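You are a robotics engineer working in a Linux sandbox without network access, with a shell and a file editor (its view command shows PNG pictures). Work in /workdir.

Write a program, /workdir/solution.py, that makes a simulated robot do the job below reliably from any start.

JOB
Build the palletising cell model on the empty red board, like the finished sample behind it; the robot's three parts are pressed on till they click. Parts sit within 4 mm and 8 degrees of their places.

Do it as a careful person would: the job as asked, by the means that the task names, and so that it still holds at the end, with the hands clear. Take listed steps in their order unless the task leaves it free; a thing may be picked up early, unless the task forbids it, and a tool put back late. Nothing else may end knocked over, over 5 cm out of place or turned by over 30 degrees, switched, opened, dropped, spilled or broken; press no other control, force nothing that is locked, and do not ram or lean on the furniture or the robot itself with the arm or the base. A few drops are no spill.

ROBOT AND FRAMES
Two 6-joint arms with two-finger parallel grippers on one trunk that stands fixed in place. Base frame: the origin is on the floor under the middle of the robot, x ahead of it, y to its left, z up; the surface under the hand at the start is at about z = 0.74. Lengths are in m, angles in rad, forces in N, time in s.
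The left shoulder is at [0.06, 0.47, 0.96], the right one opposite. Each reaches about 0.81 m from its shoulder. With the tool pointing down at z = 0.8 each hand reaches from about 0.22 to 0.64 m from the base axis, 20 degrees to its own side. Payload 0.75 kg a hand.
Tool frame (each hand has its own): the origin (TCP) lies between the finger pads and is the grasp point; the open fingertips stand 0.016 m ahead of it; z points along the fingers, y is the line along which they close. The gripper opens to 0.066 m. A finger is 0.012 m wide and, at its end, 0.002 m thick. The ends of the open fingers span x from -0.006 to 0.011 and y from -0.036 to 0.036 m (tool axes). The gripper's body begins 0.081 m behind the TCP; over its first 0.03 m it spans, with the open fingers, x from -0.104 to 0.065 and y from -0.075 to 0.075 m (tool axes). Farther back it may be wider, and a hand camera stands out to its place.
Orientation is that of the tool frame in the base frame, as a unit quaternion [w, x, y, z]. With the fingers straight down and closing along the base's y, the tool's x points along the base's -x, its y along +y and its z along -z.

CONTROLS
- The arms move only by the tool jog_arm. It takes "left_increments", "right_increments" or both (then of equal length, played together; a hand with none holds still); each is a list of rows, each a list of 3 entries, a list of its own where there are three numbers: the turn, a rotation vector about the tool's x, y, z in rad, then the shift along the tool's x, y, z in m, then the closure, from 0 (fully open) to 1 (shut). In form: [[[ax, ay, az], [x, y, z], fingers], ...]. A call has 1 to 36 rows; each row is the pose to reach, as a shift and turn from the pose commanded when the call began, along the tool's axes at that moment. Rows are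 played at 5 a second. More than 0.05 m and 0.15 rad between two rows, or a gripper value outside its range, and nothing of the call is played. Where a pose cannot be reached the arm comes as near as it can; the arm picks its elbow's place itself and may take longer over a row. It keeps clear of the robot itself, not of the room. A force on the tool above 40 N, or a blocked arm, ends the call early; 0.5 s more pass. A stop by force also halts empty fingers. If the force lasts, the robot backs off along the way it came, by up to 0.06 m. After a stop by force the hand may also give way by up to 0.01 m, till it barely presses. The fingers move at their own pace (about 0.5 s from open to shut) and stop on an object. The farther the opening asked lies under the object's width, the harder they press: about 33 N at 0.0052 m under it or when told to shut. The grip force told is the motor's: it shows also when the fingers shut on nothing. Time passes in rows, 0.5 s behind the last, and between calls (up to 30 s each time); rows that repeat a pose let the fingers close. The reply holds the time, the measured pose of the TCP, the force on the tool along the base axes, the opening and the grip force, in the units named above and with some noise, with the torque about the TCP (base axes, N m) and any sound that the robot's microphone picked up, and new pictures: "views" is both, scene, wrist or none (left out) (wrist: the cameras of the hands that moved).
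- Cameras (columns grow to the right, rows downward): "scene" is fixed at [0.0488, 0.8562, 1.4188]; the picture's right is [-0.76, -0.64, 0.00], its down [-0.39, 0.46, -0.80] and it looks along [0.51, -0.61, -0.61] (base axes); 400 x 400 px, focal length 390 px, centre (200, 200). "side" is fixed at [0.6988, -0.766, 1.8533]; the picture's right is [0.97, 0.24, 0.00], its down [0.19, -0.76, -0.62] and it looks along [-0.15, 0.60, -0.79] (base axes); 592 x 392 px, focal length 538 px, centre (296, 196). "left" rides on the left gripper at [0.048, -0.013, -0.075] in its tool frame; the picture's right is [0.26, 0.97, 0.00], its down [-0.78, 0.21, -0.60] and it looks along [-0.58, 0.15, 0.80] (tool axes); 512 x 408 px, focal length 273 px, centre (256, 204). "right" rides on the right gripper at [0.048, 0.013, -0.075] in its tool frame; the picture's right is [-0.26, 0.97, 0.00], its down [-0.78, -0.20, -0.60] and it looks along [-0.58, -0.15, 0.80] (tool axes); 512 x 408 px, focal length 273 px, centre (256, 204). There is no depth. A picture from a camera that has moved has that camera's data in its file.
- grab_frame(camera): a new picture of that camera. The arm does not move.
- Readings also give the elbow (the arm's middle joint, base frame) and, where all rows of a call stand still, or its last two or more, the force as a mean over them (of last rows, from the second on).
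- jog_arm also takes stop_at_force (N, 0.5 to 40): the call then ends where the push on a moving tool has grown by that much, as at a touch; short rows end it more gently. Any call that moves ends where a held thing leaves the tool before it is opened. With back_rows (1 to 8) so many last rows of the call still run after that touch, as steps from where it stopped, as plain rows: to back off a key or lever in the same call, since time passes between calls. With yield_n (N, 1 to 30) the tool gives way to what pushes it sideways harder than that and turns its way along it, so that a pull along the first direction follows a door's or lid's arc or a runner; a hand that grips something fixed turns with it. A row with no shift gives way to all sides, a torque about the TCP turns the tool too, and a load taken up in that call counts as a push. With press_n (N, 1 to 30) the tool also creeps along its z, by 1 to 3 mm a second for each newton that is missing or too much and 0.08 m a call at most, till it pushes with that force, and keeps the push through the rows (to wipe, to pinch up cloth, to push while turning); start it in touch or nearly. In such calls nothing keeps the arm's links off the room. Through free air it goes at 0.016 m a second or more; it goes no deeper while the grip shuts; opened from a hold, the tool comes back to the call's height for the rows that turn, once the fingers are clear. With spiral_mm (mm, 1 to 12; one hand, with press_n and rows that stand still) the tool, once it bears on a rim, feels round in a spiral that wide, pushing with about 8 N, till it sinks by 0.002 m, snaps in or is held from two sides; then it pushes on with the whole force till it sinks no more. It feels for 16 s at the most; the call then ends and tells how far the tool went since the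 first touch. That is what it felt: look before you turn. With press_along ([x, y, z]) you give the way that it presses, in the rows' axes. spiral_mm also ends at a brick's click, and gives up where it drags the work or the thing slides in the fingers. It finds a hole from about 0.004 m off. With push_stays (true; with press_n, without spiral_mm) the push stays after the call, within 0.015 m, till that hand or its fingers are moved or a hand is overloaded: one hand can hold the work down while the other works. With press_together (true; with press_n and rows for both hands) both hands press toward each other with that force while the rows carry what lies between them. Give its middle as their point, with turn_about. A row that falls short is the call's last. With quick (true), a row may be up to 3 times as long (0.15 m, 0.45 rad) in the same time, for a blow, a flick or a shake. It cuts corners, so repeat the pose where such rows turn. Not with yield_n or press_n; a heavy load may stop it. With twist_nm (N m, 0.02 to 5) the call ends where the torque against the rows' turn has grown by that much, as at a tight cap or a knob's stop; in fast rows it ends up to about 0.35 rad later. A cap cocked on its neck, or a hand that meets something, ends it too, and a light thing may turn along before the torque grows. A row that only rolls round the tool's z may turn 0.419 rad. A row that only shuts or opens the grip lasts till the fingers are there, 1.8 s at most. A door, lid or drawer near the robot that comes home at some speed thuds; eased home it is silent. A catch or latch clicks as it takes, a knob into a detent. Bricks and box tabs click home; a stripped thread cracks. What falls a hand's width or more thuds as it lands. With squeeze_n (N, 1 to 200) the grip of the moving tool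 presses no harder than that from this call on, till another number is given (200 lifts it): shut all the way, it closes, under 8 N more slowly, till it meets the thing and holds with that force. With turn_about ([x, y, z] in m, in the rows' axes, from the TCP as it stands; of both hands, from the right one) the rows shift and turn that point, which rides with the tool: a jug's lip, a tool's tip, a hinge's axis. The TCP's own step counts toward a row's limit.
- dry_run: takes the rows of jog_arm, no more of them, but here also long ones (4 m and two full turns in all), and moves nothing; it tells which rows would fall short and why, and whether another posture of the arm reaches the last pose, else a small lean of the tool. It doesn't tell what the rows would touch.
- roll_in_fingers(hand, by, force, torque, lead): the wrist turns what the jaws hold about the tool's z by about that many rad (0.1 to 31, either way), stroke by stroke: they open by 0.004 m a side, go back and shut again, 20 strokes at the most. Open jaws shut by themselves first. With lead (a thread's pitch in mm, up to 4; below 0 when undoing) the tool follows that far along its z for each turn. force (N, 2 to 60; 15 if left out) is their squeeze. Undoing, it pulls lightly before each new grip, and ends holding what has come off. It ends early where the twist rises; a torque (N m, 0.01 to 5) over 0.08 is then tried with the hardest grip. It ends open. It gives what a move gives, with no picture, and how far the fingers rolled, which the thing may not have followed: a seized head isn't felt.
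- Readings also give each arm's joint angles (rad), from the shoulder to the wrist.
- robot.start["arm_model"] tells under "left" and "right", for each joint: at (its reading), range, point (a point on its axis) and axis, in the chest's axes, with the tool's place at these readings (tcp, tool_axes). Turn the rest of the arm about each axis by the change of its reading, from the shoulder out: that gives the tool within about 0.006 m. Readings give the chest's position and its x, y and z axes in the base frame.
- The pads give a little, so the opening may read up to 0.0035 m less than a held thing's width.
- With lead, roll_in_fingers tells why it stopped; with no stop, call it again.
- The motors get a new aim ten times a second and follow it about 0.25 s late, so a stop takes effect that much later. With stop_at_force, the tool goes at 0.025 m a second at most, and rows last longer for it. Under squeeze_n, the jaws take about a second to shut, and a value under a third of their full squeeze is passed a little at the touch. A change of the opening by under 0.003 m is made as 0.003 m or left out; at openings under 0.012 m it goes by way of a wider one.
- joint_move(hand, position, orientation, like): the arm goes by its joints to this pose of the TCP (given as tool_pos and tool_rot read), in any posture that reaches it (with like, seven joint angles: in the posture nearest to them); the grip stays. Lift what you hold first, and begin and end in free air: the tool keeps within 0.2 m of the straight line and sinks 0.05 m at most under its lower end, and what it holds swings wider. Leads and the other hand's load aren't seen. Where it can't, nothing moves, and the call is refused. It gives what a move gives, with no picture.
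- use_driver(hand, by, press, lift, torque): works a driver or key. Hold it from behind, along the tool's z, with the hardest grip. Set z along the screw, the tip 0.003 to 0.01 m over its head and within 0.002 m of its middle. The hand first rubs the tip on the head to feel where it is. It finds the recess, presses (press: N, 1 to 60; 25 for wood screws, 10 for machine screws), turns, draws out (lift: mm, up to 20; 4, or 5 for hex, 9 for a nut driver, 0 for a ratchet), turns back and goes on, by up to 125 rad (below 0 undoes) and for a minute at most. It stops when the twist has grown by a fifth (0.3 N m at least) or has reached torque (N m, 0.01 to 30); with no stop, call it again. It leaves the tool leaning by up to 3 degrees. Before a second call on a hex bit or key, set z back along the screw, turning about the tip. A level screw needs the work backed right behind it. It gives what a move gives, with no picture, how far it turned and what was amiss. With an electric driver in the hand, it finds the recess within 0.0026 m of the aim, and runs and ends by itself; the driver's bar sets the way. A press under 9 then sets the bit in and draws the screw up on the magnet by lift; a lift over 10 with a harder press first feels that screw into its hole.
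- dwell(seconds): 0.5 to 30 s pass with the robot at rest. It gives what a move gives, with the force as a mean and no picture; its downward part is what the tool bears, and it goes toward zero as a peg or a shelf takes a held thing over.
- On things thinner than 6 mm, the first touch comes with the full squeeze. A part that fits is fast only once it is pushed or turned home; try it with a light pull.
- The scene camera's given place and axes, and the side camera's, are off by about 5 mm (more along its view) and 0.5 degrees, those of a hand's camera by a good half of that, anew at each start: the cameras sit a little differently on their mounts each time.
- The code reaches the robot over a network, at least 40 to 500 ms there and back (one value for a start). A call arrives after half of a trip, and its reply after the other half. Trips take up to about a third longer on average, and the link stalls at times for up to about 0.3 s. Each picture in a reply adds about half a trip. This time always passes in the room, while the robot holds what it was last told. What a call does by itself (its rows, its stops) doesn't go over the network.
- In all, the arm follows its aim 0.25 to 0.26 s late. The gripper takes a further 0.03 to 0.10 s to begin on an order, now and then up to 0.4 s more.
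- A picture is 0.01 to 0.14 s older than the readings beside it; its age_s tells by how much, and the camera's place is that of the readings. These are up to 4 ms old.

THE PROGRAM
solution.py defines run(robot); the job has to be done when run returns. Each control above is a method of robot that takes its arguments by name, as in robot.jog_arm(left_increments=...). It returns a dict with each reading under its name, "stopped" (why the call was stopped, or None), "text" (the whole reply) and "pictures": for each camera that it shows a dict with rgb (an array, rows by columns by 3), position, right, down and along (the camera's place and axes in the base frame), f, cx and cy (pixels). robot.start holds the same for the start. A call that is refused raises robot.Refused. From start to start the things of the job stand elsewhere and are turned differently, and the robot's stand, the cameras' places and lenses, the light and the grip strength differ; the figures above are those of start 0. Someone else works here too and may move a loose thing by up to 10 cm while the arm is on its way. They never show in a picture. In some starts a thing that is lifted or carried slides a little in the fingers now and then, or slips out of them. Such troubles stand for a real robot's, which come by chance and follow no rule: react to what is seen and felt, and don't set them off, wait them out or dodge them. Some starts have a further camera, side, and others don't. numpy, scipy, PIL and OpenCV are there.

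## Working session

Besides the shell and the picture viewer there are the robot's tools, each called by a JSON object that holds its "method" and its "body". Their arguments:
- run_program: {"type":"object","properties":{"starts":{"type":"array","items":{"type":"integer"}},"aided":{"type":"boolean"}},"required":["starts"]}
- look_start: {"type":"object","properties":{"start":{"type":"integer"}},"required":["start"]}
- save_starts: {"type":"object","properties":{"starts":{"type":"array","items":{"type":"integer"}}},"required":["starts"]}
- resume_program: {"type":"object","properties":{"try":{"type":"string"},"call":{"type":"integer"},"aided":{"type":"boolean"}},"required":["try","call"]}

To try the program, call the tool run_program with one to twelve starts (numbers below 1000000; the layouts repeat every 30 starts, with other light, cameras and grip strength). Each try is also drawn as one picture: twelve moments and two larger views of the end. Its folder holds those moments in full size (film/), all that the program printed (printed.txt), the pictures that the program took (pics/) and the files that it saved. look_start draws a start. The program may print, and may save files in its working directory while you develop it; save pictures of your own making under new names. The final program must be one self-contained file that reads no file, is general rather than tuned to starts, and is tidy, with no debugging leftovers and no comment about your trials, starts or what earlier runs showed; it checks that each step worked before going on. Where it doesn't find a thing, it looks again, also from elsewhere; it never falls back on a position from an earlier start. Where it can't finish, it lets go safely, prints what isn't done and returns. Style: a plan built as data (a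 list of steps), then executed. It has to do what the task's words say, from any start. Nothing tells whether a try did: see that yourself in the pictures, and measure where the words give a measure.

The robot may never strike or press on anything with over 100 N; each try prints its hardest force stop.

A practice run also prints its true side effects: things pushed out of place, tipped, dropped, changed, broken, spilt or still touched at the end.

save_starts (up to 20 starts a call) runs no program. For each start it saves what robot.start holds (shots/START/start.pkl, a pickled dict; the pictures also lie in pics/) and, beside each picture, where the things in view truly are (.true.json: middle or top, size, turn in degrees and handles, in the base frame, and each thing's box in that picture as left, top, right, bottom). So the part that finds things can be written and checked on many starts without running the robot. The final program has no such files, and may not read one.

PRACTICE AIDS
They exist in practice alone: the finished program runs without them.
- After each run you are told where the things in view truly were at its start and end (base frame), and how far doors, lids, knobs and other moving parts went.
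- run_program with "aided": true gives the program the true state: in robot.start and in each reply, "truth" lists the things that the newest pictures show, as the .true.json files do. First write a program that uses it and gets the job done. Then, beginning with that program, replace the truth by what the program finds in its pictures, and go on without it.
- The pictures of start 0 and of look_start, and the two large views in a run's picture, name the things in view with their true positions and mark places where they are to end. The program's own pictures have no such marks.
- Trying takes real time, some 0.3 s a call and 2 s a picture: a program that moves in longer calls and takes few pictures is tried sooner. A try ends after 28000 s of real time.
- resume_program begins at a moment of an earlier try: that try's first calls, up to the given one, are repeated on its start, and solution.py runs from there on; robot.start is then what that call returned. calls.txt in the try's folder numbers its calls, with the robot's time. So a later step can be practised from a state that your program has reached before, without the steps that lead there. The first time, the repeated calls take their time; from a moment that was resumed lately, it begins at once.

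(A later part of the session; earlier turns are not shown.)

```bash
cd /workdir; cat src/c_search.py src/d_models.py; cat dev/lab.py dev/core.py dev/t_plan.py dev/mk.sh dev/lg.sh; tail -5 src/e_kinematics.py
```

```text
# ---------------------------------------------------------------- seeing colours

def tones(rgb):
    """Brightness, redness and yellowness, on scales that shade and colour cast only shift."""
    return np.log(np.asarray(rgb, np.float32) + 12) @ TO_TONES


KIN = (("cream", "grey"), ("grey", "cream"), ("grey", "white"), ("white", "grey"), ("black", "slate"), ("black", "steel"),
       ("slate", "steel"), ("slate", "black"))
TABLE_TONE = np.array([4.82, 0.19, 0.3], np.float32)
TONE_SPREAD = np.array([0.09, 0.03, 0.04], np.float32)


def table_tones(seen):
    """The tone that the bare table has, or would have, at each pixel."""
    small = cv2.resize(seen, (64, 51), interpolation=cv2.INTER_AREA)
    field = np.broadcast_to(TABLE_TONE, small.shape)
    for blur, allowed in ((30, (0.25, 0.06, 0.07)), (7, (0.18, 0.03, 0.035)), (4, (0.09, 0.025, 0.03))):
        weight = np.exp(-0.5 * (((small - field) / np.float32(allowed)) ** 2).sum(2, keepdims=True))
        total = cv2.GaussianBlur(weight, (0, 0), blur)[..., None] + 0.02
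        field = field + cv2.GaussianBlur(weight * (small - field), (0, 0), blur) / total
    return cv2.resize(field, seen.shape[1::-1])


@functools.lru_cache(maxsize=8)
def likeness(picture):
    """For each paint, how well each pixel's colour goes with it (0 to 255), between its lit and shaded tone."""
    seen = tones(cv2.GaussianBlur(np.float32(picture.rgb), (0, 0), 0.7))
    seen -= table_tones(seen)
    apart = np.full((len(PAINTS), *seen.shape[:2]), 1e4, np.float32)
    for paint, (lit, shaded, wider) in list(PAINTS.items())[2:]:
        scale = 1 / (TONE_SPREAD * np.float32([1, wider, wider ** 1.5]))
        off, span = (seen - np.float32(lit)) * scale, np.float32(np.subtract(shaded, lit)) * scale
        along = off @ span / (span @ span)
        apart[PAINT[paint]] = np.einsum("ijk,ijk->ij", off, off) - (span @ span) * (along ** 2 - (along - np.clip(along, 0, 1)) ** 2)
    apart = np.sqrt(np.maximum(apart, 0) + 1)
    like = np.exp(apart.min(0) - apart)
    for paint, kin in KIN:
        like[PAINT[paint]] = np.maximum(like[PAINT[paint]], 0.85 * np.exp(apart.min(0) - apart[PAINT[kin]]))
    return np.uint8(255 * like + 0.5)


def sketch(picture, scene, canvas, corner=(0, 0)):
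    """Paints a scene of (shape, pose) on the canvas, far pieces first."""
    pieces = []
    for shape, T in scene:
        pixels, depth = picture.project(apply(T, shape.corners))
        pixels = np.clip((pixels - corner) * 8, -40000, 40000).astype(np.int32)
        for paint, part in zip(shape.paint, shape.slices):
            if depth[part].max() > 0.02:
                pieces.append((depth[part].max(), paint, pixels[part]))
    for _, paint, pixels in sorted(pieces, key=lambda piece: -piece[0]):
        cv2.fillConvexPoly(canvas, cv2.convexHull(pixels), int(paint), cv2.LINE_8, 3)
    return canvas


class Backdrop:
    """What a picture should show of the known scene, and how well its colours bear that out."""

    def __init__(self, picture, scene, shrink=1):
        self.picture, self.scene, self.like = picture, scene, likeness(picture)
        if shrink > 1:
            self.picture = picture = copy.copy(picture)
            picture.f, picture.size = picture.f / shrink, picture.size // shrink
            picture.centre = (picture.centre + 0.5) / shrink - 0.5
            self.like = np.array([cv2.resize(layer, picture.size, interpolation=cv2.INTER_AREA) for layer in self.like])
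        self.like = self.like / np.float32(255)
        self.paints = sketch(picture, scene, np.full(picture.size[::-1], PAINT["table"], np.uint8))
        self.usual = np.take_along_axis(self.like, self.paints[None], 0)[0]
        self.covered = cv2.dilate(np.uint8(self.paints == PAINT["finger"]), np.ones((3, 3), np.uint8)) > 0

    def blobs(self, paint):
        """Patches of that paint that the scene does not account for: their pixels, largest first."""
        near = np.ones((5, 5), np.uint8)
        strange = (self.like[paint] > 0.7) & (self.usual < 0.4) & ~cv2.dilate(np.uint8(self.covered), near).astype(bool)
        for shown in np.unique(self.paints):
            strange &= ~((cv2.dilate(np.uint8(self.paints == shown), near) > 0) & (self.like[shown] > 0.6))
        strange = cv2.morphologyEx(np.uint8(strange), cv2.MORPH_OPEN, np.ones((3, 3), np.uint8))
        count, labels = cv2.connectedComponents(cv2.dilate(strange, near))
        rows, columns = np.nonzero(strange)
        patches = [np.c_[columns, rows][labels[rows, columns] == k] for k in range(1, count)]
        return sorted([patch for patch in patches if len(patch) > 25], key=len, reverse=True)

    def slide(self, shape, guesses, reach):
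        """Each guessed pose, slid to where its colours match best, as (score, share of it that matches, pose)."""
        picture, eye, margin = self.picture, self.picture.camera[:3, 3], reach + 100
        far = norm(apply(guesses[0], shape.middle) - eye)
        nearer = [(s, T) for s, T in self.scene if norm(apply(T, s.middle) - eye) < far and 0.02 < s.high.max(0)[2]
                  and s.radius < 0.1]
        shown = (sketch(picture, nearer, np.zeros_like(self.paints)) == 0) & ~self.covered
        paints = np.unique(shape.paint)
        gain = [np.pad((self.like[k] - self.usual) * shown, margin) for k in paints]
        stray, found = np.maximum(np.max(gain, 0), 0), []
        for T in guesses:
            pixels = picture.project(apply(T, shape.corners))[0]
            low = np.maximum(pixels.min(0) - 5, -99).astype(int)
            high = np.minimum(pixels.max(0) + 6, picture.size + 99).astype(int)
            if (high - low).min() < 4:
                continue
            drawn = sketch(picture, [(shape, T)], np.zeros((high - low)[::-1], np.uint8), low)
            rim = (cv2.dilate(drawn, np.ones((7, 7), np.uint8)) > 0) & (drawn == 0)
            window = tuple(slice(low[i] + margin - reach, high[i] + margin + reach) for i in (1, 0))
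            layers = [(g, drawn == k) for g, k in zip(gain, paints)] + [(stray, -1.0 * rim)]
            score = sum(cv2.matchTemplate(g[window], t.astype(np.float32), cv2.TM_CCORR) for g, t in layers if t.any())
            _, best, _, at = cv2.minMaxLoc(np.float32(score))
            middle = apply(T, shape.middle)
            pixel, depth = picture.project(middle[None])
            pixel = pixel + at - reach
            there = picture.on_level(pixel, middle[2])[0] if eye[2] > middle[2] + 0.05 else eye + picture.rays(pixel)[0] * depth
            found.append((best, best / max(1, (drawn > 0).sum()), shifted(T, there - middle)))
        return sorted(found, key=lambda f: -f[0])


def colour_evidence(picture, shape, poses, others):
    """For poses that look much alike: how well the pixels in which they differ go with each."""
    corners = picture.project(apply(poses[0], shape.corners))[0]
    low, high = np.maximum(corners.min(0) - 8, 1), np.minimum(corners.max(0) + 8, picture.size - 2)
    step = max(1, int((high - low).max() / 90))
    grid = np.stack(np.meshgrid(*[np.arange(int(a), int(b), step) for a, b in zip(low, high)]), -1).reshape(-1, 2)
    if not len(grid):
        return np.zeros(len(poses))
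    paints = np.array([picture.cast(grid.astype(float), [(shape, T)] + others)[1] for T in poses])
    telling = (paints != paints[0]).any(0) & (paints != PAINT["unknown"]).all(0) & (paints != PAINT["finger"]).all(0)
    return likeness(picture)[paints[:, telling], grid[telling, 1], grid[telling, 0]].sum(1) * step / 255


# ---------------------------------------------------------------- what the things look like (mm)

def at(x=0.0, y=0.0, z=0.0, yaw=0.0):
    return pose(rot_z(yaw * DEG), np.array([x, y, z]) * MM)


def moved(pieces, T):
    return [(paint, apply(T, corners * MM) / MM) for paint, corners in pieces]


def chamfered(outline, z0, z1, below, above):
    return loft((grown(outline, -below), z0), (outline, z0 + below), (outline, z1 - above), (grown(outline, -above), z1))


def door_mark(outline, x, z):
    return across(outline + [x, z], 0.04) - [0, 15.98, 0]


WHEEL = painted("cheese", [loft(*[(ring(r, 32), z) for r, z in (
    (17.5, 0), (19, 3.1), (20.45, 7.2), (20.75, 12.3), (20.45, 17.4), (19, 21.5), (17.5, 24.6))])])
POST = painted("black", [chamfered(ring(4.95, 16), 0, 100, 0.9, 0)])
BEACON = painted("white", [chamfered(ring(6.05, 16), 0, 70, 0.9, 0)]) + [
    (paint, prism(ring(7.5, 16), z, z + 10)) for paint, z in (("green", 70), ("amber", 80), ("red", 90))]
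PALLET = painted("black", [chamfered(oblong(56, 96), 0, 3, 0.8, 0), prism(oblong(56, 96), 11.2, 16)] + [
    box(-28, 28, y0, y1, 3, 11.2) for y0, y1 in ((-48, -32), (-8, 8), (32, 48))])
FENCE = painted("yellow", [chamfered(oblong(78, 8.9), 0, 15.9, 1.1, 0), prism(oblong(78, 8.9), 72.1, 82),
                           box(-39, -32.2, -4.45, 4.45, 15.9, 72.1), box(32.2, 39, -4.45, 4.45, 15.9, 72.1)])
CABINET = (painted("grey", [chamfered(oblong(50, 32), 0, 86, 1.3, 0.7)])
           + painted("red", [door_mark(ring(5.7, 16), 11.1, 71.85)])
           + painted("black", [door_mark(oblong(2.95, 15.5), -17.1, 54.2)]
                     + [door_mark(oblong(26, 2), 3.65, 41.4 - 4.19 * i) for i in range(6)]))
BASE = (painted("black", [chamfered(oblong(46, 46, 9), 0, 13.6, 0.6, 0.7),
                          loft((ring(20.9), 13.6), (ring(18.95), 35.1), (ring(18.1), 35.9))])
        + painted("steel", [chamfered(oblong(15.9, 15.9, 4), 35.9, 47, 0, 1)]))
UPPER_ARM = (
    painted("cream", walls(oblong(16.9, 16.9, 4.2), 7, 12.2, 0, 1, 2.9) + [
        prism(ring(19.05), 12.2, 24.1), loft((oblong(29.4, 25.4), 24.1), (oblong(25.4, 25.4), 50)),
        loft((oblong(23.7, 19.4), 50), (oblong(23, 19.4) - [9.8, 0], 101.8))])
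    + painted("black", [across(ring(10.9, 20) + [0, 40], 17.1)])
    + painted("steel", [chamfered(oblong(15.9, 12, 4), 101.8, 113, 0, 1)], (-9.8, 0)))
FOREARM = (
    painted("cream", walls(oblong(16.9, 13.2, 4.2), 5, 12.7, 0, 0.9, 2.9) + [
        across([(-13.5, 12.7), (13.4, 12.7), (28.9, 47.7), (-13.5, 43.8)], 11.1),
        across([(20, 31.5), (120, 36.7), (120, 48.8), (30, 47.8)], 7.6),
        across(ring(9, 16) + [120, 42], 9.1), prism(ring(5.5, 12) + [120, 0], 34, 42)])
    + painted("black", [across(ring(9, 20) + [0, 30.1], 14.4), box(-27.6, -10, -8.9, 8.9, 20.5, 39.8),
                        box(115.1, 124.9, -18, 18, 11.2, 15.2)])
    + painted("steel", [prism(ring(4.8, 12), 15.2, 34)], (120, 0))
    + [piece for y in (-12.6, 12.6) for piece in
       painted("red", [loft((ring(5.2, 12), 0), (ring(2, 12), 4.5))], (120, y))
       + painted("amber", [prism(ring(1.8, 8), 4.5, 11.2)], (120, y))])

DECK = 16.0
MAGAZINE, PALLET_SEAT, BASE_SEAT, CABINET_SEAT, BEACON_SEAT = (-115, -45), (98, -35), (-12, -35), (-128, 72), (138, 90)
POST_SEATS = [np.add(MAGAZINE, 27.2 * rot_z(a * DEG)[:2, 0]) for a in (90, 210, 330)]
FENCE_SEATS = [(-40, 92, 0), (58, 92, 0), (154, 22, 90)]
FENCE_SLOT = painted("slate", walls(oblong(78.9, 9.8), 2.9, 0, 10.1, 1.3, 2.7))
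BOARD = (
    painted("black", [prism(oblong(338.8, 218.6), 0, DECK - 0.2)])
    + painted("red", [prism(oblong(338.8, 218.6), DECK - 0.2, DECK)])
    + moved(painted("slate", [prism(ring(17.9), 0, 14.3)], MAGAZINE)
            + painted("slate", walls(ring(6.5, 12), 3, 0, 14, 0.9, 1.5), BEACON_SEAT)
            + painted("slate", walls(oblong(46.9, 46.9, 9.3), 2.9, 0, 10.1, 1.3, 2.2), BASE_SEAT)
            + painted("slate", walls(oblong(56.8, 96.8), 3, 0, 5, 1.4, 2.1), PALLET_SEAT)
            + painted("slate", walls(oblong(51, 33), 2.85, 0, 10.2, 1.2, 2), CABINET_SEAT)
            + [p for seat in POST_SEATS for p in painted("slate", walls(ring(5.5, 12), 3, 0, 14.1, 0.9, 1.5), seat)]
            + [p for x, y, yaw in FENCE_SEATS for p in moved(FENCE_SLOT, at(x, y, 0, yaw))], at(z=DECK)))

RACK_DECK = 8.0
FENCE_RACK_SLOTS = [at(0, y, RACK_DECK) for y in (-50, 0, 50)]
FENCE_RACK = painted("slate", [prism(oblong(99.5, 149.5), 0, RACK_DECK)]) + [
    p for slot in FENCE_RACK_SLOTS for p in moved(FENCE_SLOT, slot)]
ROD_RACK_SLOTS = [at(x, 0, RACK_DECK) for x in (-72, -24, 24, 72)]
ROD_RACK = painted("slate", [prism(oblong(189, 43), 0, RACK_DECK)]) + [
    p for slot in ROD_RACK_SLOTS for p in moved(painted("slate", walls(ring(6.9, 12), 2.3, 0, 14, 1, 1.7)), slot)]
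PLINTH_HEIGHT = 70.0
PLINTH = painted("white", [prism(oblong(360, 240), -PLINTH_HEIGHT, 0)])


def finger_pieces(opening):
    blade = np.array([(x, y, 15.55) for x in (8.76, -1.18) for y in (-0.1, 1.56)]
                     + [(-27.3, 7, -58.5), (-27.3, 24, -58.5), (20.9, 5.2, -43.5), (20.9, 26.5, -43.5)])
    root = np.vstack([across(ring(11.5, 12) + [17.4, -51.8], 9) + [0, 16, 0], box(-27, 18, 9, 26, -70, -69)])
    return [("finger", (piece + [0, opening / MM / 2, 0]) * [1, side, 1]) for side in (1, -1) for piece in (blade, root)]


HAND_BODY = painted("finger", [box(-28, 28, -76, 76, -122, -69), box(-105, -28, -24, 24, -135, -78),
                               box(28, 66, -30, 30, -125, -82), box(-40, 40, -40, 40, -215, -122)])

import pickle,time,traceback
SC=np.r_[[1/DEG]*3,[1000]*3]
np.set_printoptions(precision=1,suppress=True,linewidth=200)
T0=time.time();LOG=open('log.txt','w');ST={'n':0,'v':0,'t':0,'d':0}
def say(*a):print(f"[{ST['n']} {ST['t']:.0f}s c{time.process_time():.0f} w{time.time()-T0:.0f}]"+' '*ST['d'],*a,file=LOG,flush=True)
def extra(r):return [l for l in r['text'].split('\n') if l and not l.startswith(('left_','right_','chest','time_s','taken','stops so far','left joints allow','right joints allow'))]
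class Rec:
    def __init__(s,robot):s.robot=robot;s.start=robot.start;s.Refused=robot.Refused
    def __getattr__(s,name):
        if name.startswith('__'):raise AttributeError(name)
        def f(**k):
            ST['n']+=1
            try:r=getattr(s.robot,name)(**k)
            except s.Refused as e:say('REFUSED',name,e,k if name=='joint_move' else '');raise
            ST['t']=r.get('time_s',ST['t'])
            if extra(r) and name!='grab_frame':say('TEXT',name,extra(r))
            if r.get('truth'):ST['truth']=r['truth']
            return r
        return f
def brief(x):
    if isinstance(x,Thing):return f'{x.kind.name}@{x.middle*1000}'
    if isinstance(x,Arm):return x.name
    if isinstance(x,Hold):return f'{x.arm.name} pad{apply(x.tool,PAD)*1000} z{x.tool[:3,2]} w{x.width*1000:.0f} c{x.cost:.1f}'
    if isinstance(x,Pass):return f'pass at {x.giver_pose[:3,3]*1000} to {brief(x.taker)}'
    if isinstance(x,Step):return x.name
    return ''
def traced(cls,name,show=lambda r:r):
    old=getattr(cls,name)
    def f(self,*a,**k):
        say('>',name,*[b for b in map(brief,a) if b]);ST['d']+=1
        try:r=old(self,*a,**k)
        except Exception as e:ST['d']-=1;say('!',name,repr(e));raise
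        ST['d']-=1
        if r is not None:say('<',name,show(r))
        return r
    setattr(cls,name,f)
for c,n in((Hands,'pick'),(Hands,'hand_over'),(Hands,'put'),(Hands,'press'),(Scout,'inspect'),(Scout,'hunt'),(Scout,'relocate'),(Builder,'recover'),(Builder,'audit'),(Scout,'confirm'),(Hands,'ease')):traced(c,n)
traced(Builder,'ordered',lambda r:[s.name for s in r])
traced(Builder,'next_pick',lambda r:(r[0].name,brief(r[1]),round(r[2].cost,1),type(r[2].then).__name__))
def patch(cls):
    def deco(f):
        old=getattr(cls,f.__name__);setattr(cls,f.__name__,lambda self,*a,**k:f(old,self,*a,**k))
    return deco
def dump(w,v):
    p=v.picture;im=(255*(p.rgb[...,::-1]/255.)**.7).astype(np.uint8);im=cv2.resize(im,None,fx=2,fy=2,interpolation=cv2.INTER_CUBIC)
    for t in v.tried:
        if t.known:
            L=outline(p,t.kind.shape,t.pose,w.around(t,v),5)
            if len(L.points):
                for q in (p.project(apply(t.pose,L.points))[0]+.5)*2-.5:cv2.circle(im,(int(round(q[0]*8)),int(round(q[1]*8))),8,(0,255,0),-1,cv2.LINE_AA,3)
    cv2.putText(im,f'v{v.n}',(5,25),0,.8,(255,255,255),2);cv2.imwrite(f'v{v.n:03d}.jpg',im,[1,80])
@patch(World)
def look(old,w,arm):
    v=old(w,arm);ST['v']+=1;v.n=ST['v'];v.tried=[];v.call=ST['n']
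    pickle.dump(dict(call=v.call,arm=arm.name,camera=v.pose,f=v.picture.f,things=[(t.kind.name,t.pose,t.known,getattr(t.parent,'name',None),w.belief.doubt(w.slopes_in(v,t))) for t in w.things],hands=[(a.pose,a.width) for a in w.arms]),open(f'v{v.n:03d}.pkl','wb'))
    return v
@patch(World)
def match(old,w,*a,**k):
    m=old(w,*a,**k);ST['m'].append(m);return m
@patch(World)
def sight(old,w,t,v,*a,**k):
    ST['m']=[];T=inv(v.pose)@t.pose;r=old(w,t,v,*a,**k)
    if ST['m'] and ST.get('surveyed') and r is not None:
        m=ST['m'];v.tried.append(t);R=both(v.pose[:3,:3]);say(f'v{v.n} {v.arm.name[0]} {t.kind.name} {r} {m[0].share:.2f}'+(f'/{max(x.share for x in m[1:]):.2f}' if m[1:] else ''),f'n{m[0].count:.0f}',R@twist_between(T,inv(v.pose)@t.pose)*SC,(t.evidence-t.evidence[0])[1:] if len(t.evidence)>1 else '');dump(w,v)
    return r
@patch(World)
def examine(old,w,*a):
    f=old(w,*a);w.finds.append(f);return f
@patch(World)
def search(old,w,t,vs,*a,**k):
    w.finds=[];r=old(w,t,vs,*a,**k);say('search',t.kind.name,r,[round(f.quality,2) for f in w.finds],brief(t) if r else '',[v.n for v in vs][-1]);return r
@patch(Scout)
def survey(old,s):
    old(s);ST['surveyed']=1;w=s.world
    pickle.dump(([(t.kind.name,t.pose) for t in w.things if t.known],[a.calibration.state for a in w.arms]),open('lay.pkl','wb'))
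@patch(Hands)
def lower(old,h,t,pl):
    a=t.parent;o=lambda:(t.pose-pl.goal())[:3,3]*1000;b=o();d=norm(h.doubt(t,pl))*1000;tw=twist_between(pl.goal(),t.pose)[:3]/DEG;r=old(h,t,pl)
    say('lower',t.kind.name,f'sunk {r*1000:.1f}/{pl.depth*1000:.0f} doubt {d:.2f}','from',b,'to',o(),'turn',tw,'tilt',round(math.degrees(math.acos(-a.pose[2,2]))));return r
@patch(Place)
def holds(old,pl,t,*a):
    r=old(pl,t,*a);say('holds',t.kind.name,r,twist_between(pl.goal(),t.pose)*SC);return r
@patch(Hands)
def take(old,h,a,t,p):
    say('take width',round(a.width*1000,1),'pad off',a.pose[:3,:3].T@(apply(t.pose,p)-apply(a.pose,PAD))*1000,'tilt',round(math.degrees(math.acos(-a.pose[2,2]))));old(h,a,t,p)
@patch(Arm)
def push(old,a,q,point,force,*r):
    T=a.pose;x=old(a,q,point,force,*r)
    if norm(force):say('push',force,'read',a.force,'moved',twist_between(T,a.pose)*SC)
    return x
class Pk(pickle.Pickler):
    def persistent_id(s,o):
        if isinstance(o,type) and globals().get(o.__name__) is o:return('g',o.__name__)
        if isinstance(o,Kind):return('k',o.name)
        if isinstance(o,Rec):return('r',)
        if isinstance(o,Backdrop):return('n',)
        if o is BODY:return('g','BODY')
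def keep(b):
    with open(f's{ST["n"]:04d}.pkl','wb') as f:Pk(f).dump(b)
@patch(Builder)
def recover(old,b):keep(b);old(b)
@patch(Builder)
def ordered(old,b,p):keep(b);return old(b,p)
@patch(Builder)
def build(old,b,p):
    try:old(b,p)
    finally:keep(b)
_run=run
def run(robot):
    try:_run(Rec(robot))
    except Exception:say(traceback.format_exc());print('CRASH',traceback.format_exc()[-200:])
    finally:
        import resource;say('END',resource.getrusage(0).ru_maxrss//1024,'MB')
import glob,pickle,sys,time
for f in sorted(glob.glob('/workdir/src/[a-y]_*.py')):
    exec(compile(open(f).read(),f,'exec'),globals())
np.set_printoptions(precision=2,suppress=True,linewidth=220)
def pics(run):
    L=pickle.load(open(f'/workdir/runs/{run}/log.pkl','rb'));out=[]
    for n,k,r in L:
        if n=='grab_frame':
            h=k['camera'];p=Picture(r['pictures'][h]);p.h=h;p.tag=r.get('tag');p.state=r.get('state');p.read=p.camera.copy();p.truth=r.get('truth');p.cmd=r.get('cmd');out.append(p)
    return out
def draw(p,items,others=(),scale=2,crop=None,gamma=0.7,step=2.0):
    im=(255*(p.rgb[...,::-1]/255.)**gamma).astype(np.uint8)
    im=cv2.resize(im,None,fx=scale,fy=scale,interpolation=cv2.INTER_CUBIC);allpx=[]
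    for k,(sh,T) in enumerate(items):
        L=outline(p,sh,T,[x for j,x in enumerate(items) if j!=k]+list(others),step)
        if not len(L.points):continue
        px=(p.project(apply(T,L.points))[0]+.5)*scale-.5;allpx.append(px)
        for q,w in zip(px,L.weight):cv2.circle(im,(int(round(q[0]*8)),int(round(q[1]*8))),7,(0,255,0) if w>.5 else (255,255,0),-1,cv2.LINE_AA,3)
    if crop and allpx:
        a=np.vstack(allpx);c=((a.min(0)+a.max(0))/2).astype(int);r=crop*scale//2
        im=cv2.copyMakeBorder(im,r,r,r,r,0)[c[1]:c[1]+2*r,c[0]:c[0]+2*r].copy()
    return im
sys.path.insert(0,'/workdir/dev')
from mont import mont
class Up(pickle.Unpickler):
    def persistent_load(s,p):return globals()[p[1]] if p[0]=='g' else KINDS[p[1]] if p[0]=='k' else None
def state(run,n=None):
    f=sorted(glob.glob(f'/workdir/runs/{run}/s[0-9]*.pkl'));f=f[-1] if n is None else f[0] if n==0 else f'/workdir/runs/{run}/s{n:04d}.pkl'
    return Up(open(f,'rb')).load()
exec(open('/workdir/dev/core.py').read())
def builder(s):
    L,cal=pickle.load(open(f'/workdir/dev/lay_{s}.pkl','rb'))
    class Fake:start=pickle.load(open('/workdir/shots/0/start.pkl','rb'))
    b=Builder(Fake);w=b.world;L=list(L)
    for a,c in zip(w.arms,cal):a.calibration.state=c.copy()
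    for t in w.things:
        i=next((i for i,(n,T) in enumerate(L) if n==t.kind.name),None)
        if i is not None:t.put(L.pop(i)[1],ON_THE_LEVEL);t.lost=False
    return b
def desc(T,h):
    t=T@h.tool;return f"{h.arm.name[0]}{math.degrees(math.acos(min(1,-t[2,2]))):.0f}{'v' if t[2,0]<-.1 else ''}"
def short(n):return ''.join(x[:2] for x in n.split())
if __name__=='__main__':
  for s in map(int,sys.argv[1:]):
    b=builder(s);w=b.world;t0=time.time();plan=b.ordered(PLAN);t1=time.time();out=[]
    while (c:=b.next_pick(plan)):
        st,t,r=c;how='P' if isinstance(r.then,Pass) else '' if r.then.final else 'T'
        out.append(f'{short(st.name)}'+(f':{how}{r.cost:.1f}' if how or r.cost>3 else ''));t.put(b.seat(st),IN_SOCKET,w.board);b.placed[st.name]=t
    for st in plan:
        if st.name not in b.placed:
            ro=b.router(st);out.append(f'!!{st.name}(picks {[len(b.router(st,[t]).picks(t.pose,True)) for t in b.stock(st) if t.known]} fin {len(ro.finishes(ro.all_holds))})')
    print(s,' '.join(out),f'{t1-t0:.0f}+{time.time()-t1:.0f}s',flush=True)
#!/bin/sh
cd /workdir; cat src/[a-y]_*.py dev/lab.py ${1:+dev/$1.py} > solution.py; python -m py_compile solution.py
#!/bin/sh
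# lg.sh run [pattern] : condensed log
grep -v "'stops so far[^']*'\]" /workdir/runs/$1/log.txt | cut -c1-${W:-175} | grep -E "${2:-next_pick \(|lower|misfit|push|TEXT|REFUSED|! |False|Error|END|hand_over|hunt|inspect|relocate}"
            miss, sure = soft_choice(*steps, np.zeros(len(pixels)), r / 2)
            w = 1.2 * sure / r ** 2 / len(pictures)
            H, g = H + J.T @ (w[:, None] * J), g + J.T @ (w * miss)
        offset = offset + np.linalg.solve(H, g)
    return nudged(nominal, offset)
```

```bash
cd /workdir; cat /tmp/t.py; grep -n "out of reach" runs/023_start64/log.txt | head -5 | cut -c1-600; ls runs | tail -30; cat dev/top.py dev/sheet.py; df -h /workdir | tail -1
```

```text
exec(open('/workdir/dev/core.py').read())
import json
def pic(f):
    d=json.load(open(f+'.json'));d['rgb']=cv2.imread(f+'.png')[...,::-1];return Picture(d)
ims=[]
for f in ('runs/023_start64/pics/000_scene','start0/pics/000_side','runs/024_start85/pics/020_right','runs/023_start68/pics/441_left'):
    p=pic(f)
    if 'runs' in f and 'scene' not in f:
        n=int(f.split('/')[-1][:3]);r=f.split('/pics')[0]
        for v in glob.glob(r+'/v*.pkl'):
            d=pickle.load(open(v,'rb'))
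            if d['call']==n and n>30:p.camera=d['camera']
    im=cv2.resize((255*(p.rgb[...,::-1]/255.)**.55).astype(np.uint8),None,fx=1.8,fy=1.8)
    for x,z,c in((.14,.833,(0,255,0)),(.17,.833,(0,255,255)),(.2,.833,(0,0,255)),(.22,.74,(255,0,0))):
        q,d=p.project(np.c_[np.full(140,x),np.linspace(-.7,.7,140),np.full(140,z)])
        for u in q[d>.03]:cv2.circle(im,tuple(np.int32(np.clip(u*1.8,-9,9999)).tolist()),1,c,-1)
    ims.append(cv2.copyMakeBorder(im,0,800,0,800,0)[:730,:930])
    if 'scene' in f:print(p.on_level(np.array([[348.,116]]),.833))
cv2.imwrite('view/a.png',np.vstack([np.hstack(ims[:2]),np.hstack(ims[2:])]))
187:[242 556s c62 w605]  TEXT jog_arm ["right hand out of reach, approached as far as the arm can: row 25 (row 25: the arm would meet the robot's body; short by 0.018 m and 0.035 rad)"]
188:[243 557s c62 w607]  TEXT jog_arm ["right hand out of reach, approached as far as the arm can: row 2 (row 2: the arm would meet the robot's body; short by 0.006 m and 0.0 rad)"]
189:[245 562s c62 w612]  TEXT jog_arm ['right hand out of reach, approached as far as the arm can: row 15 (row 15: the arm is stretched; short by 0.008 m and 0.035 rad)']
190:[246 563s c62 w613]  TEXT jog_arm ['right hand out of reach, approached as far as the arm can: row 1 (row 1: the arm is stretched; short by 0.022 m and 0.052 rad)']
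191:[248 568s c62 w618]  TEXT jog_arm ["right hand out of reach, approached as far as the arm can: row 17 (row 17: the arm would meet the robot's body; short by 0.011 m and 0.07 rad)"]
018_start59
019_start41
019_start46
020_start41
020_start46
020_start54
021_start41
021_start46
021_start54
022_start44
022_start59
023_start61
023_start64
023_start67
023_start68
023_start69
023_start70
023_start72
023_start73
023_start75
023_start77
023_start78
024_start79
024_start80
024_start81
024_start83
024_start85
024_start86
024_start87
024_start88
exec(open('/workdir/dev/t_plan.py').read().split("if __name__")[0])
def top(b,tag):
    w=b.world;S=900;im=np.full((int(.8*S),int(1.0*S)+100,3),235,np.uint8)
    P=lambda p:np.int32(np.c_[(0.55-p[:,1])*S*1.0,(0.9-p[:,0])*S])
    scene=[SURROUNDINGS]+w.scene()+[(KINDS[s.kind].shape,b.seat(s)) for s in PLAN if s.name not in b.placed]
    pcs=[(apply(T,c),k>len(w.scene())) for k,(sh,T) in enumerate(scene) for c in sh.pieces]
    for c,ghost in sorted(pcs,key=lambda c:c[0][:,2].max()):
        h=(c[:,2].max()-TABLE_Z)/.2;col=tuple(int(x) for x in cv2.applyColorMap(np.uint8([[min(255,h*255)]]),cv2.COLORMAP_TURBO)[0,0])
        if ghost:cv2.polylines(im,[cv2.convexHull(P(c))],True,(255,255,255) if h<.6 else (255,0,255),1)
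        else:cv2.fillConvexPoly(im,cv2.convexHull(P(c)),col)
    for sd in(1,-1):
        for r in(.6,.7):cv2.circle(im,tuple(P(shoulder(sd)[None])[0].tolist()),int(r*S),(0,0,0),1)
    cv2.putText(im,str(tag),(10,40),0,1.2,(0,0,0),2);return im
if __name__=='__main__':
    ims=[cv2.resize(top(builder(int(s)),s),None,fx=.65,fy=.65,interpolation=cv2.INTER_AREA) for s in sys.argv[1:]]
    while len(ims)%3:ims.append(ims[0]*0)
    cv2.imwrite('/workdir/view/a.png',np.vstack([np.hstack(ims[i:i+3]) for i in range(0,len(ims),3)]))
import sys,cv2,numpy as np
run=sys.argv[1];ims=[]
for a in sys.argv[2:]:
    n,*c=a.split(':');im=cv2.imread(f'/workdir/runs/{run}/v{int(n):03d}.jpg')
    if im is None:continue
    if c:x,y,r=map(int,c[0].split(','));im=cv2.copyMakeBorder(im,r,r,r,r,0)[y:y+2*r,x:x+2*r]
    ims.append(im)
k=2 if len(ims) in(2,4) else 3 if len(ims)>1 else 1;W=min(1000,1950//k);H=W*4//5
ims=[cv2.resize(i,(int(H*i.shape[1]/i.shape[0]),H),interpolation=cv2.INTER_AREA) for i in ims];ims=[cv2.copyMakeBorder(i,0,0,0,max(0,W-i.shape[1]),0)[:,:W] for i in ims]
while len(ims)%k:ims.append(ims[0]*0)
cv2.imwrite('/workdir/view/a.png',np.vstack([np.hstack(ims[i:i+k]) for i in range(0,len(ims),k)]))
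/dev/vda        252G  4.2G   77G   6% /
```

```bash
cd /workdir; export OMP_NUM_THREADS=1 OPENBLAS_NUM_THREADS=1; ls runs/023_start68/pics | head -20 | tr '\n' ' '; sed -i "s#'runs/023_start68/pics/441_left'#'runs/023_start68/pics/000_scene'#" /tmp/t.py; python /tmp/t.py; sed -n 180,200p runs/023_start64/log.txt | cut -c1-250; sed -n 236,250p runs/023_start64/calls.txt | cut -c1-200
```

```text
000_left.json 000_left.png 000_right.json 000_right.png 000_scene.json 000_scene.png 000_side.json 000_side.png 004_left.json 004_left.png 007_left.json 007_left.png 008_left.json 008_left.png 010_left.json 010_left.png 013_left.json 013_left.png 015_left.json 015_left.png [[-0.23 -0.04  0.83]]
[[ 0.15 -0.41  0.83]]
[231 525s c56 w572] > put post@[555.4 446.2 851.6]
[235 533s c56 w579]  v53 l board True 0.92 n794 [-0.   0.1 -0.  -0.  -0.  -0. ] 
[235 533s c57 w579]  v53 l post True 0.76/0.76 n44 [-0.4 -0.6  0.3  1.3 -1.2  0.8] 
[239 541s c57 w586]  v54 l board True 0.95 n424 [ 0.  -0.   0.   0.2 -0.1  0. ] 
[239 541s c57 w587]  v54 l post False 0.50/0.83 n39 [0. 0. 0. 0. 0. 0.] 
[241 546s c58 w592]  v55 r board True 0.84 n659 [-0.  -0.  -0.  -0.2 -0.4  0.4] 
[241 546s c58 w592]  v55 r post True 0.81 n45 [ 0.  -0.1  0.2  0.4  0.4  1.3] 
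[242 556s c62 w605]  TEXT jog_arm ["right hand out of reach, approached as far as the arm can: row 25 (row 25: the arm would meet the robot's body; short by 0.018 m and 0.035 rad)"]
[243 557s c62 w607]  TEXT jog_arm ["right hand out of reach, approached as far as the arm can: row 2 (row 2: the arm would meet the robot's body; short by 0.006 m and 0.0 rad)"]
[245 562s c62 w612]  TEXT jog_arm ['right hand out of reach, approached as far as the arm can: row 15 (row 15: the arm is stretched; short by 0.008 m and 0.035 rad)']
[246 563s c62 w613]  TEXT jog_arm ['right hand out of reach, approached as far as the arm can: row 1 (row 1: the arm is stretched; short by 0.022 m and 0.052 rad)']
[248 568s c62 w618]  TEXT jog_arm ["right hand out of reach, approached as far as the arm can: row 17 (row 17: the arm would meet the robot's body; short by 0.011 m and 0.07 rad)"]
[249 569s c62 w620]  TEXT jog_arm ["right hand out of reach, approached as far as the arm can: row 2 (row 2: the arm would meet the robot's body; short by 0.026 m and 0.052 rad)"]
[250 572s c63 w623]  TEXT jog_arm ["right hand out of reach, approached as far as the arm can: row 2 (row 2: the arm would meet the robot's body; short by 0.008 m and 0.052 rad)"]
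[251 574s c63 w625]  TEXT jog_arm ['right hand out of reach, approached as far as the arm can: row 10 (row 10: joint 5 at its end (1 is at the shoulder); short by 0.007 m and 0.035 rad)']
[252 576s c63 w626]  TEXT jog_arm ['right hand out of reach, approached as far as the arm can: row 2 (row 2: joint 5 at its end (1 is at the shoulder); short by 0.01 m and 0.035 rad)']
[253 577s c63 w627]  TEXT jog_arm ['right hand out of reach, approached as far as the arm can: row 1 (row 1: joint 5 at its end (1 is at the shoulder); short by 0.016 m and 0.052 rad)']
[259 583s c63 w634]  v59 l board True 0.95 n406 [-0.   0.   0.  -0.3 -0.1  0.1] 
[259 583s c63 w635]  v59 l post True 0.68/0.65 n23 [-0.1  0.  -0.5 -0.1 -0.1  0. ] 
[266 599s c64 w651]  lower post sunk 12.0/14 doubt 0.63 from [-0.2 -0.7 20.7] to [0.5 0.5 2. ] turn [-0.1  0.1 -0. ] tilt 10
[266 599s c64 w651]  > ease post@[336.8  50.8 808.4]
236 535.9 s jog_arm
237 539.5 s jog_arm
238 541.4 s jog_arm
239 541.7 s grab_frame
240 545.7 s jog_arm
241 546.0 s grab_frame
242 556.0 s jog_arm
243 557.2 s jog_arm
244 558.2 s jog_arm
245 562.2 s jog_arm
246 563.3 s jog_arm
247 563.6 s grab_frame
248 568.2 s jog_arm
249 569.4 s jog_arm
250 571.7 s jog_arm
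```

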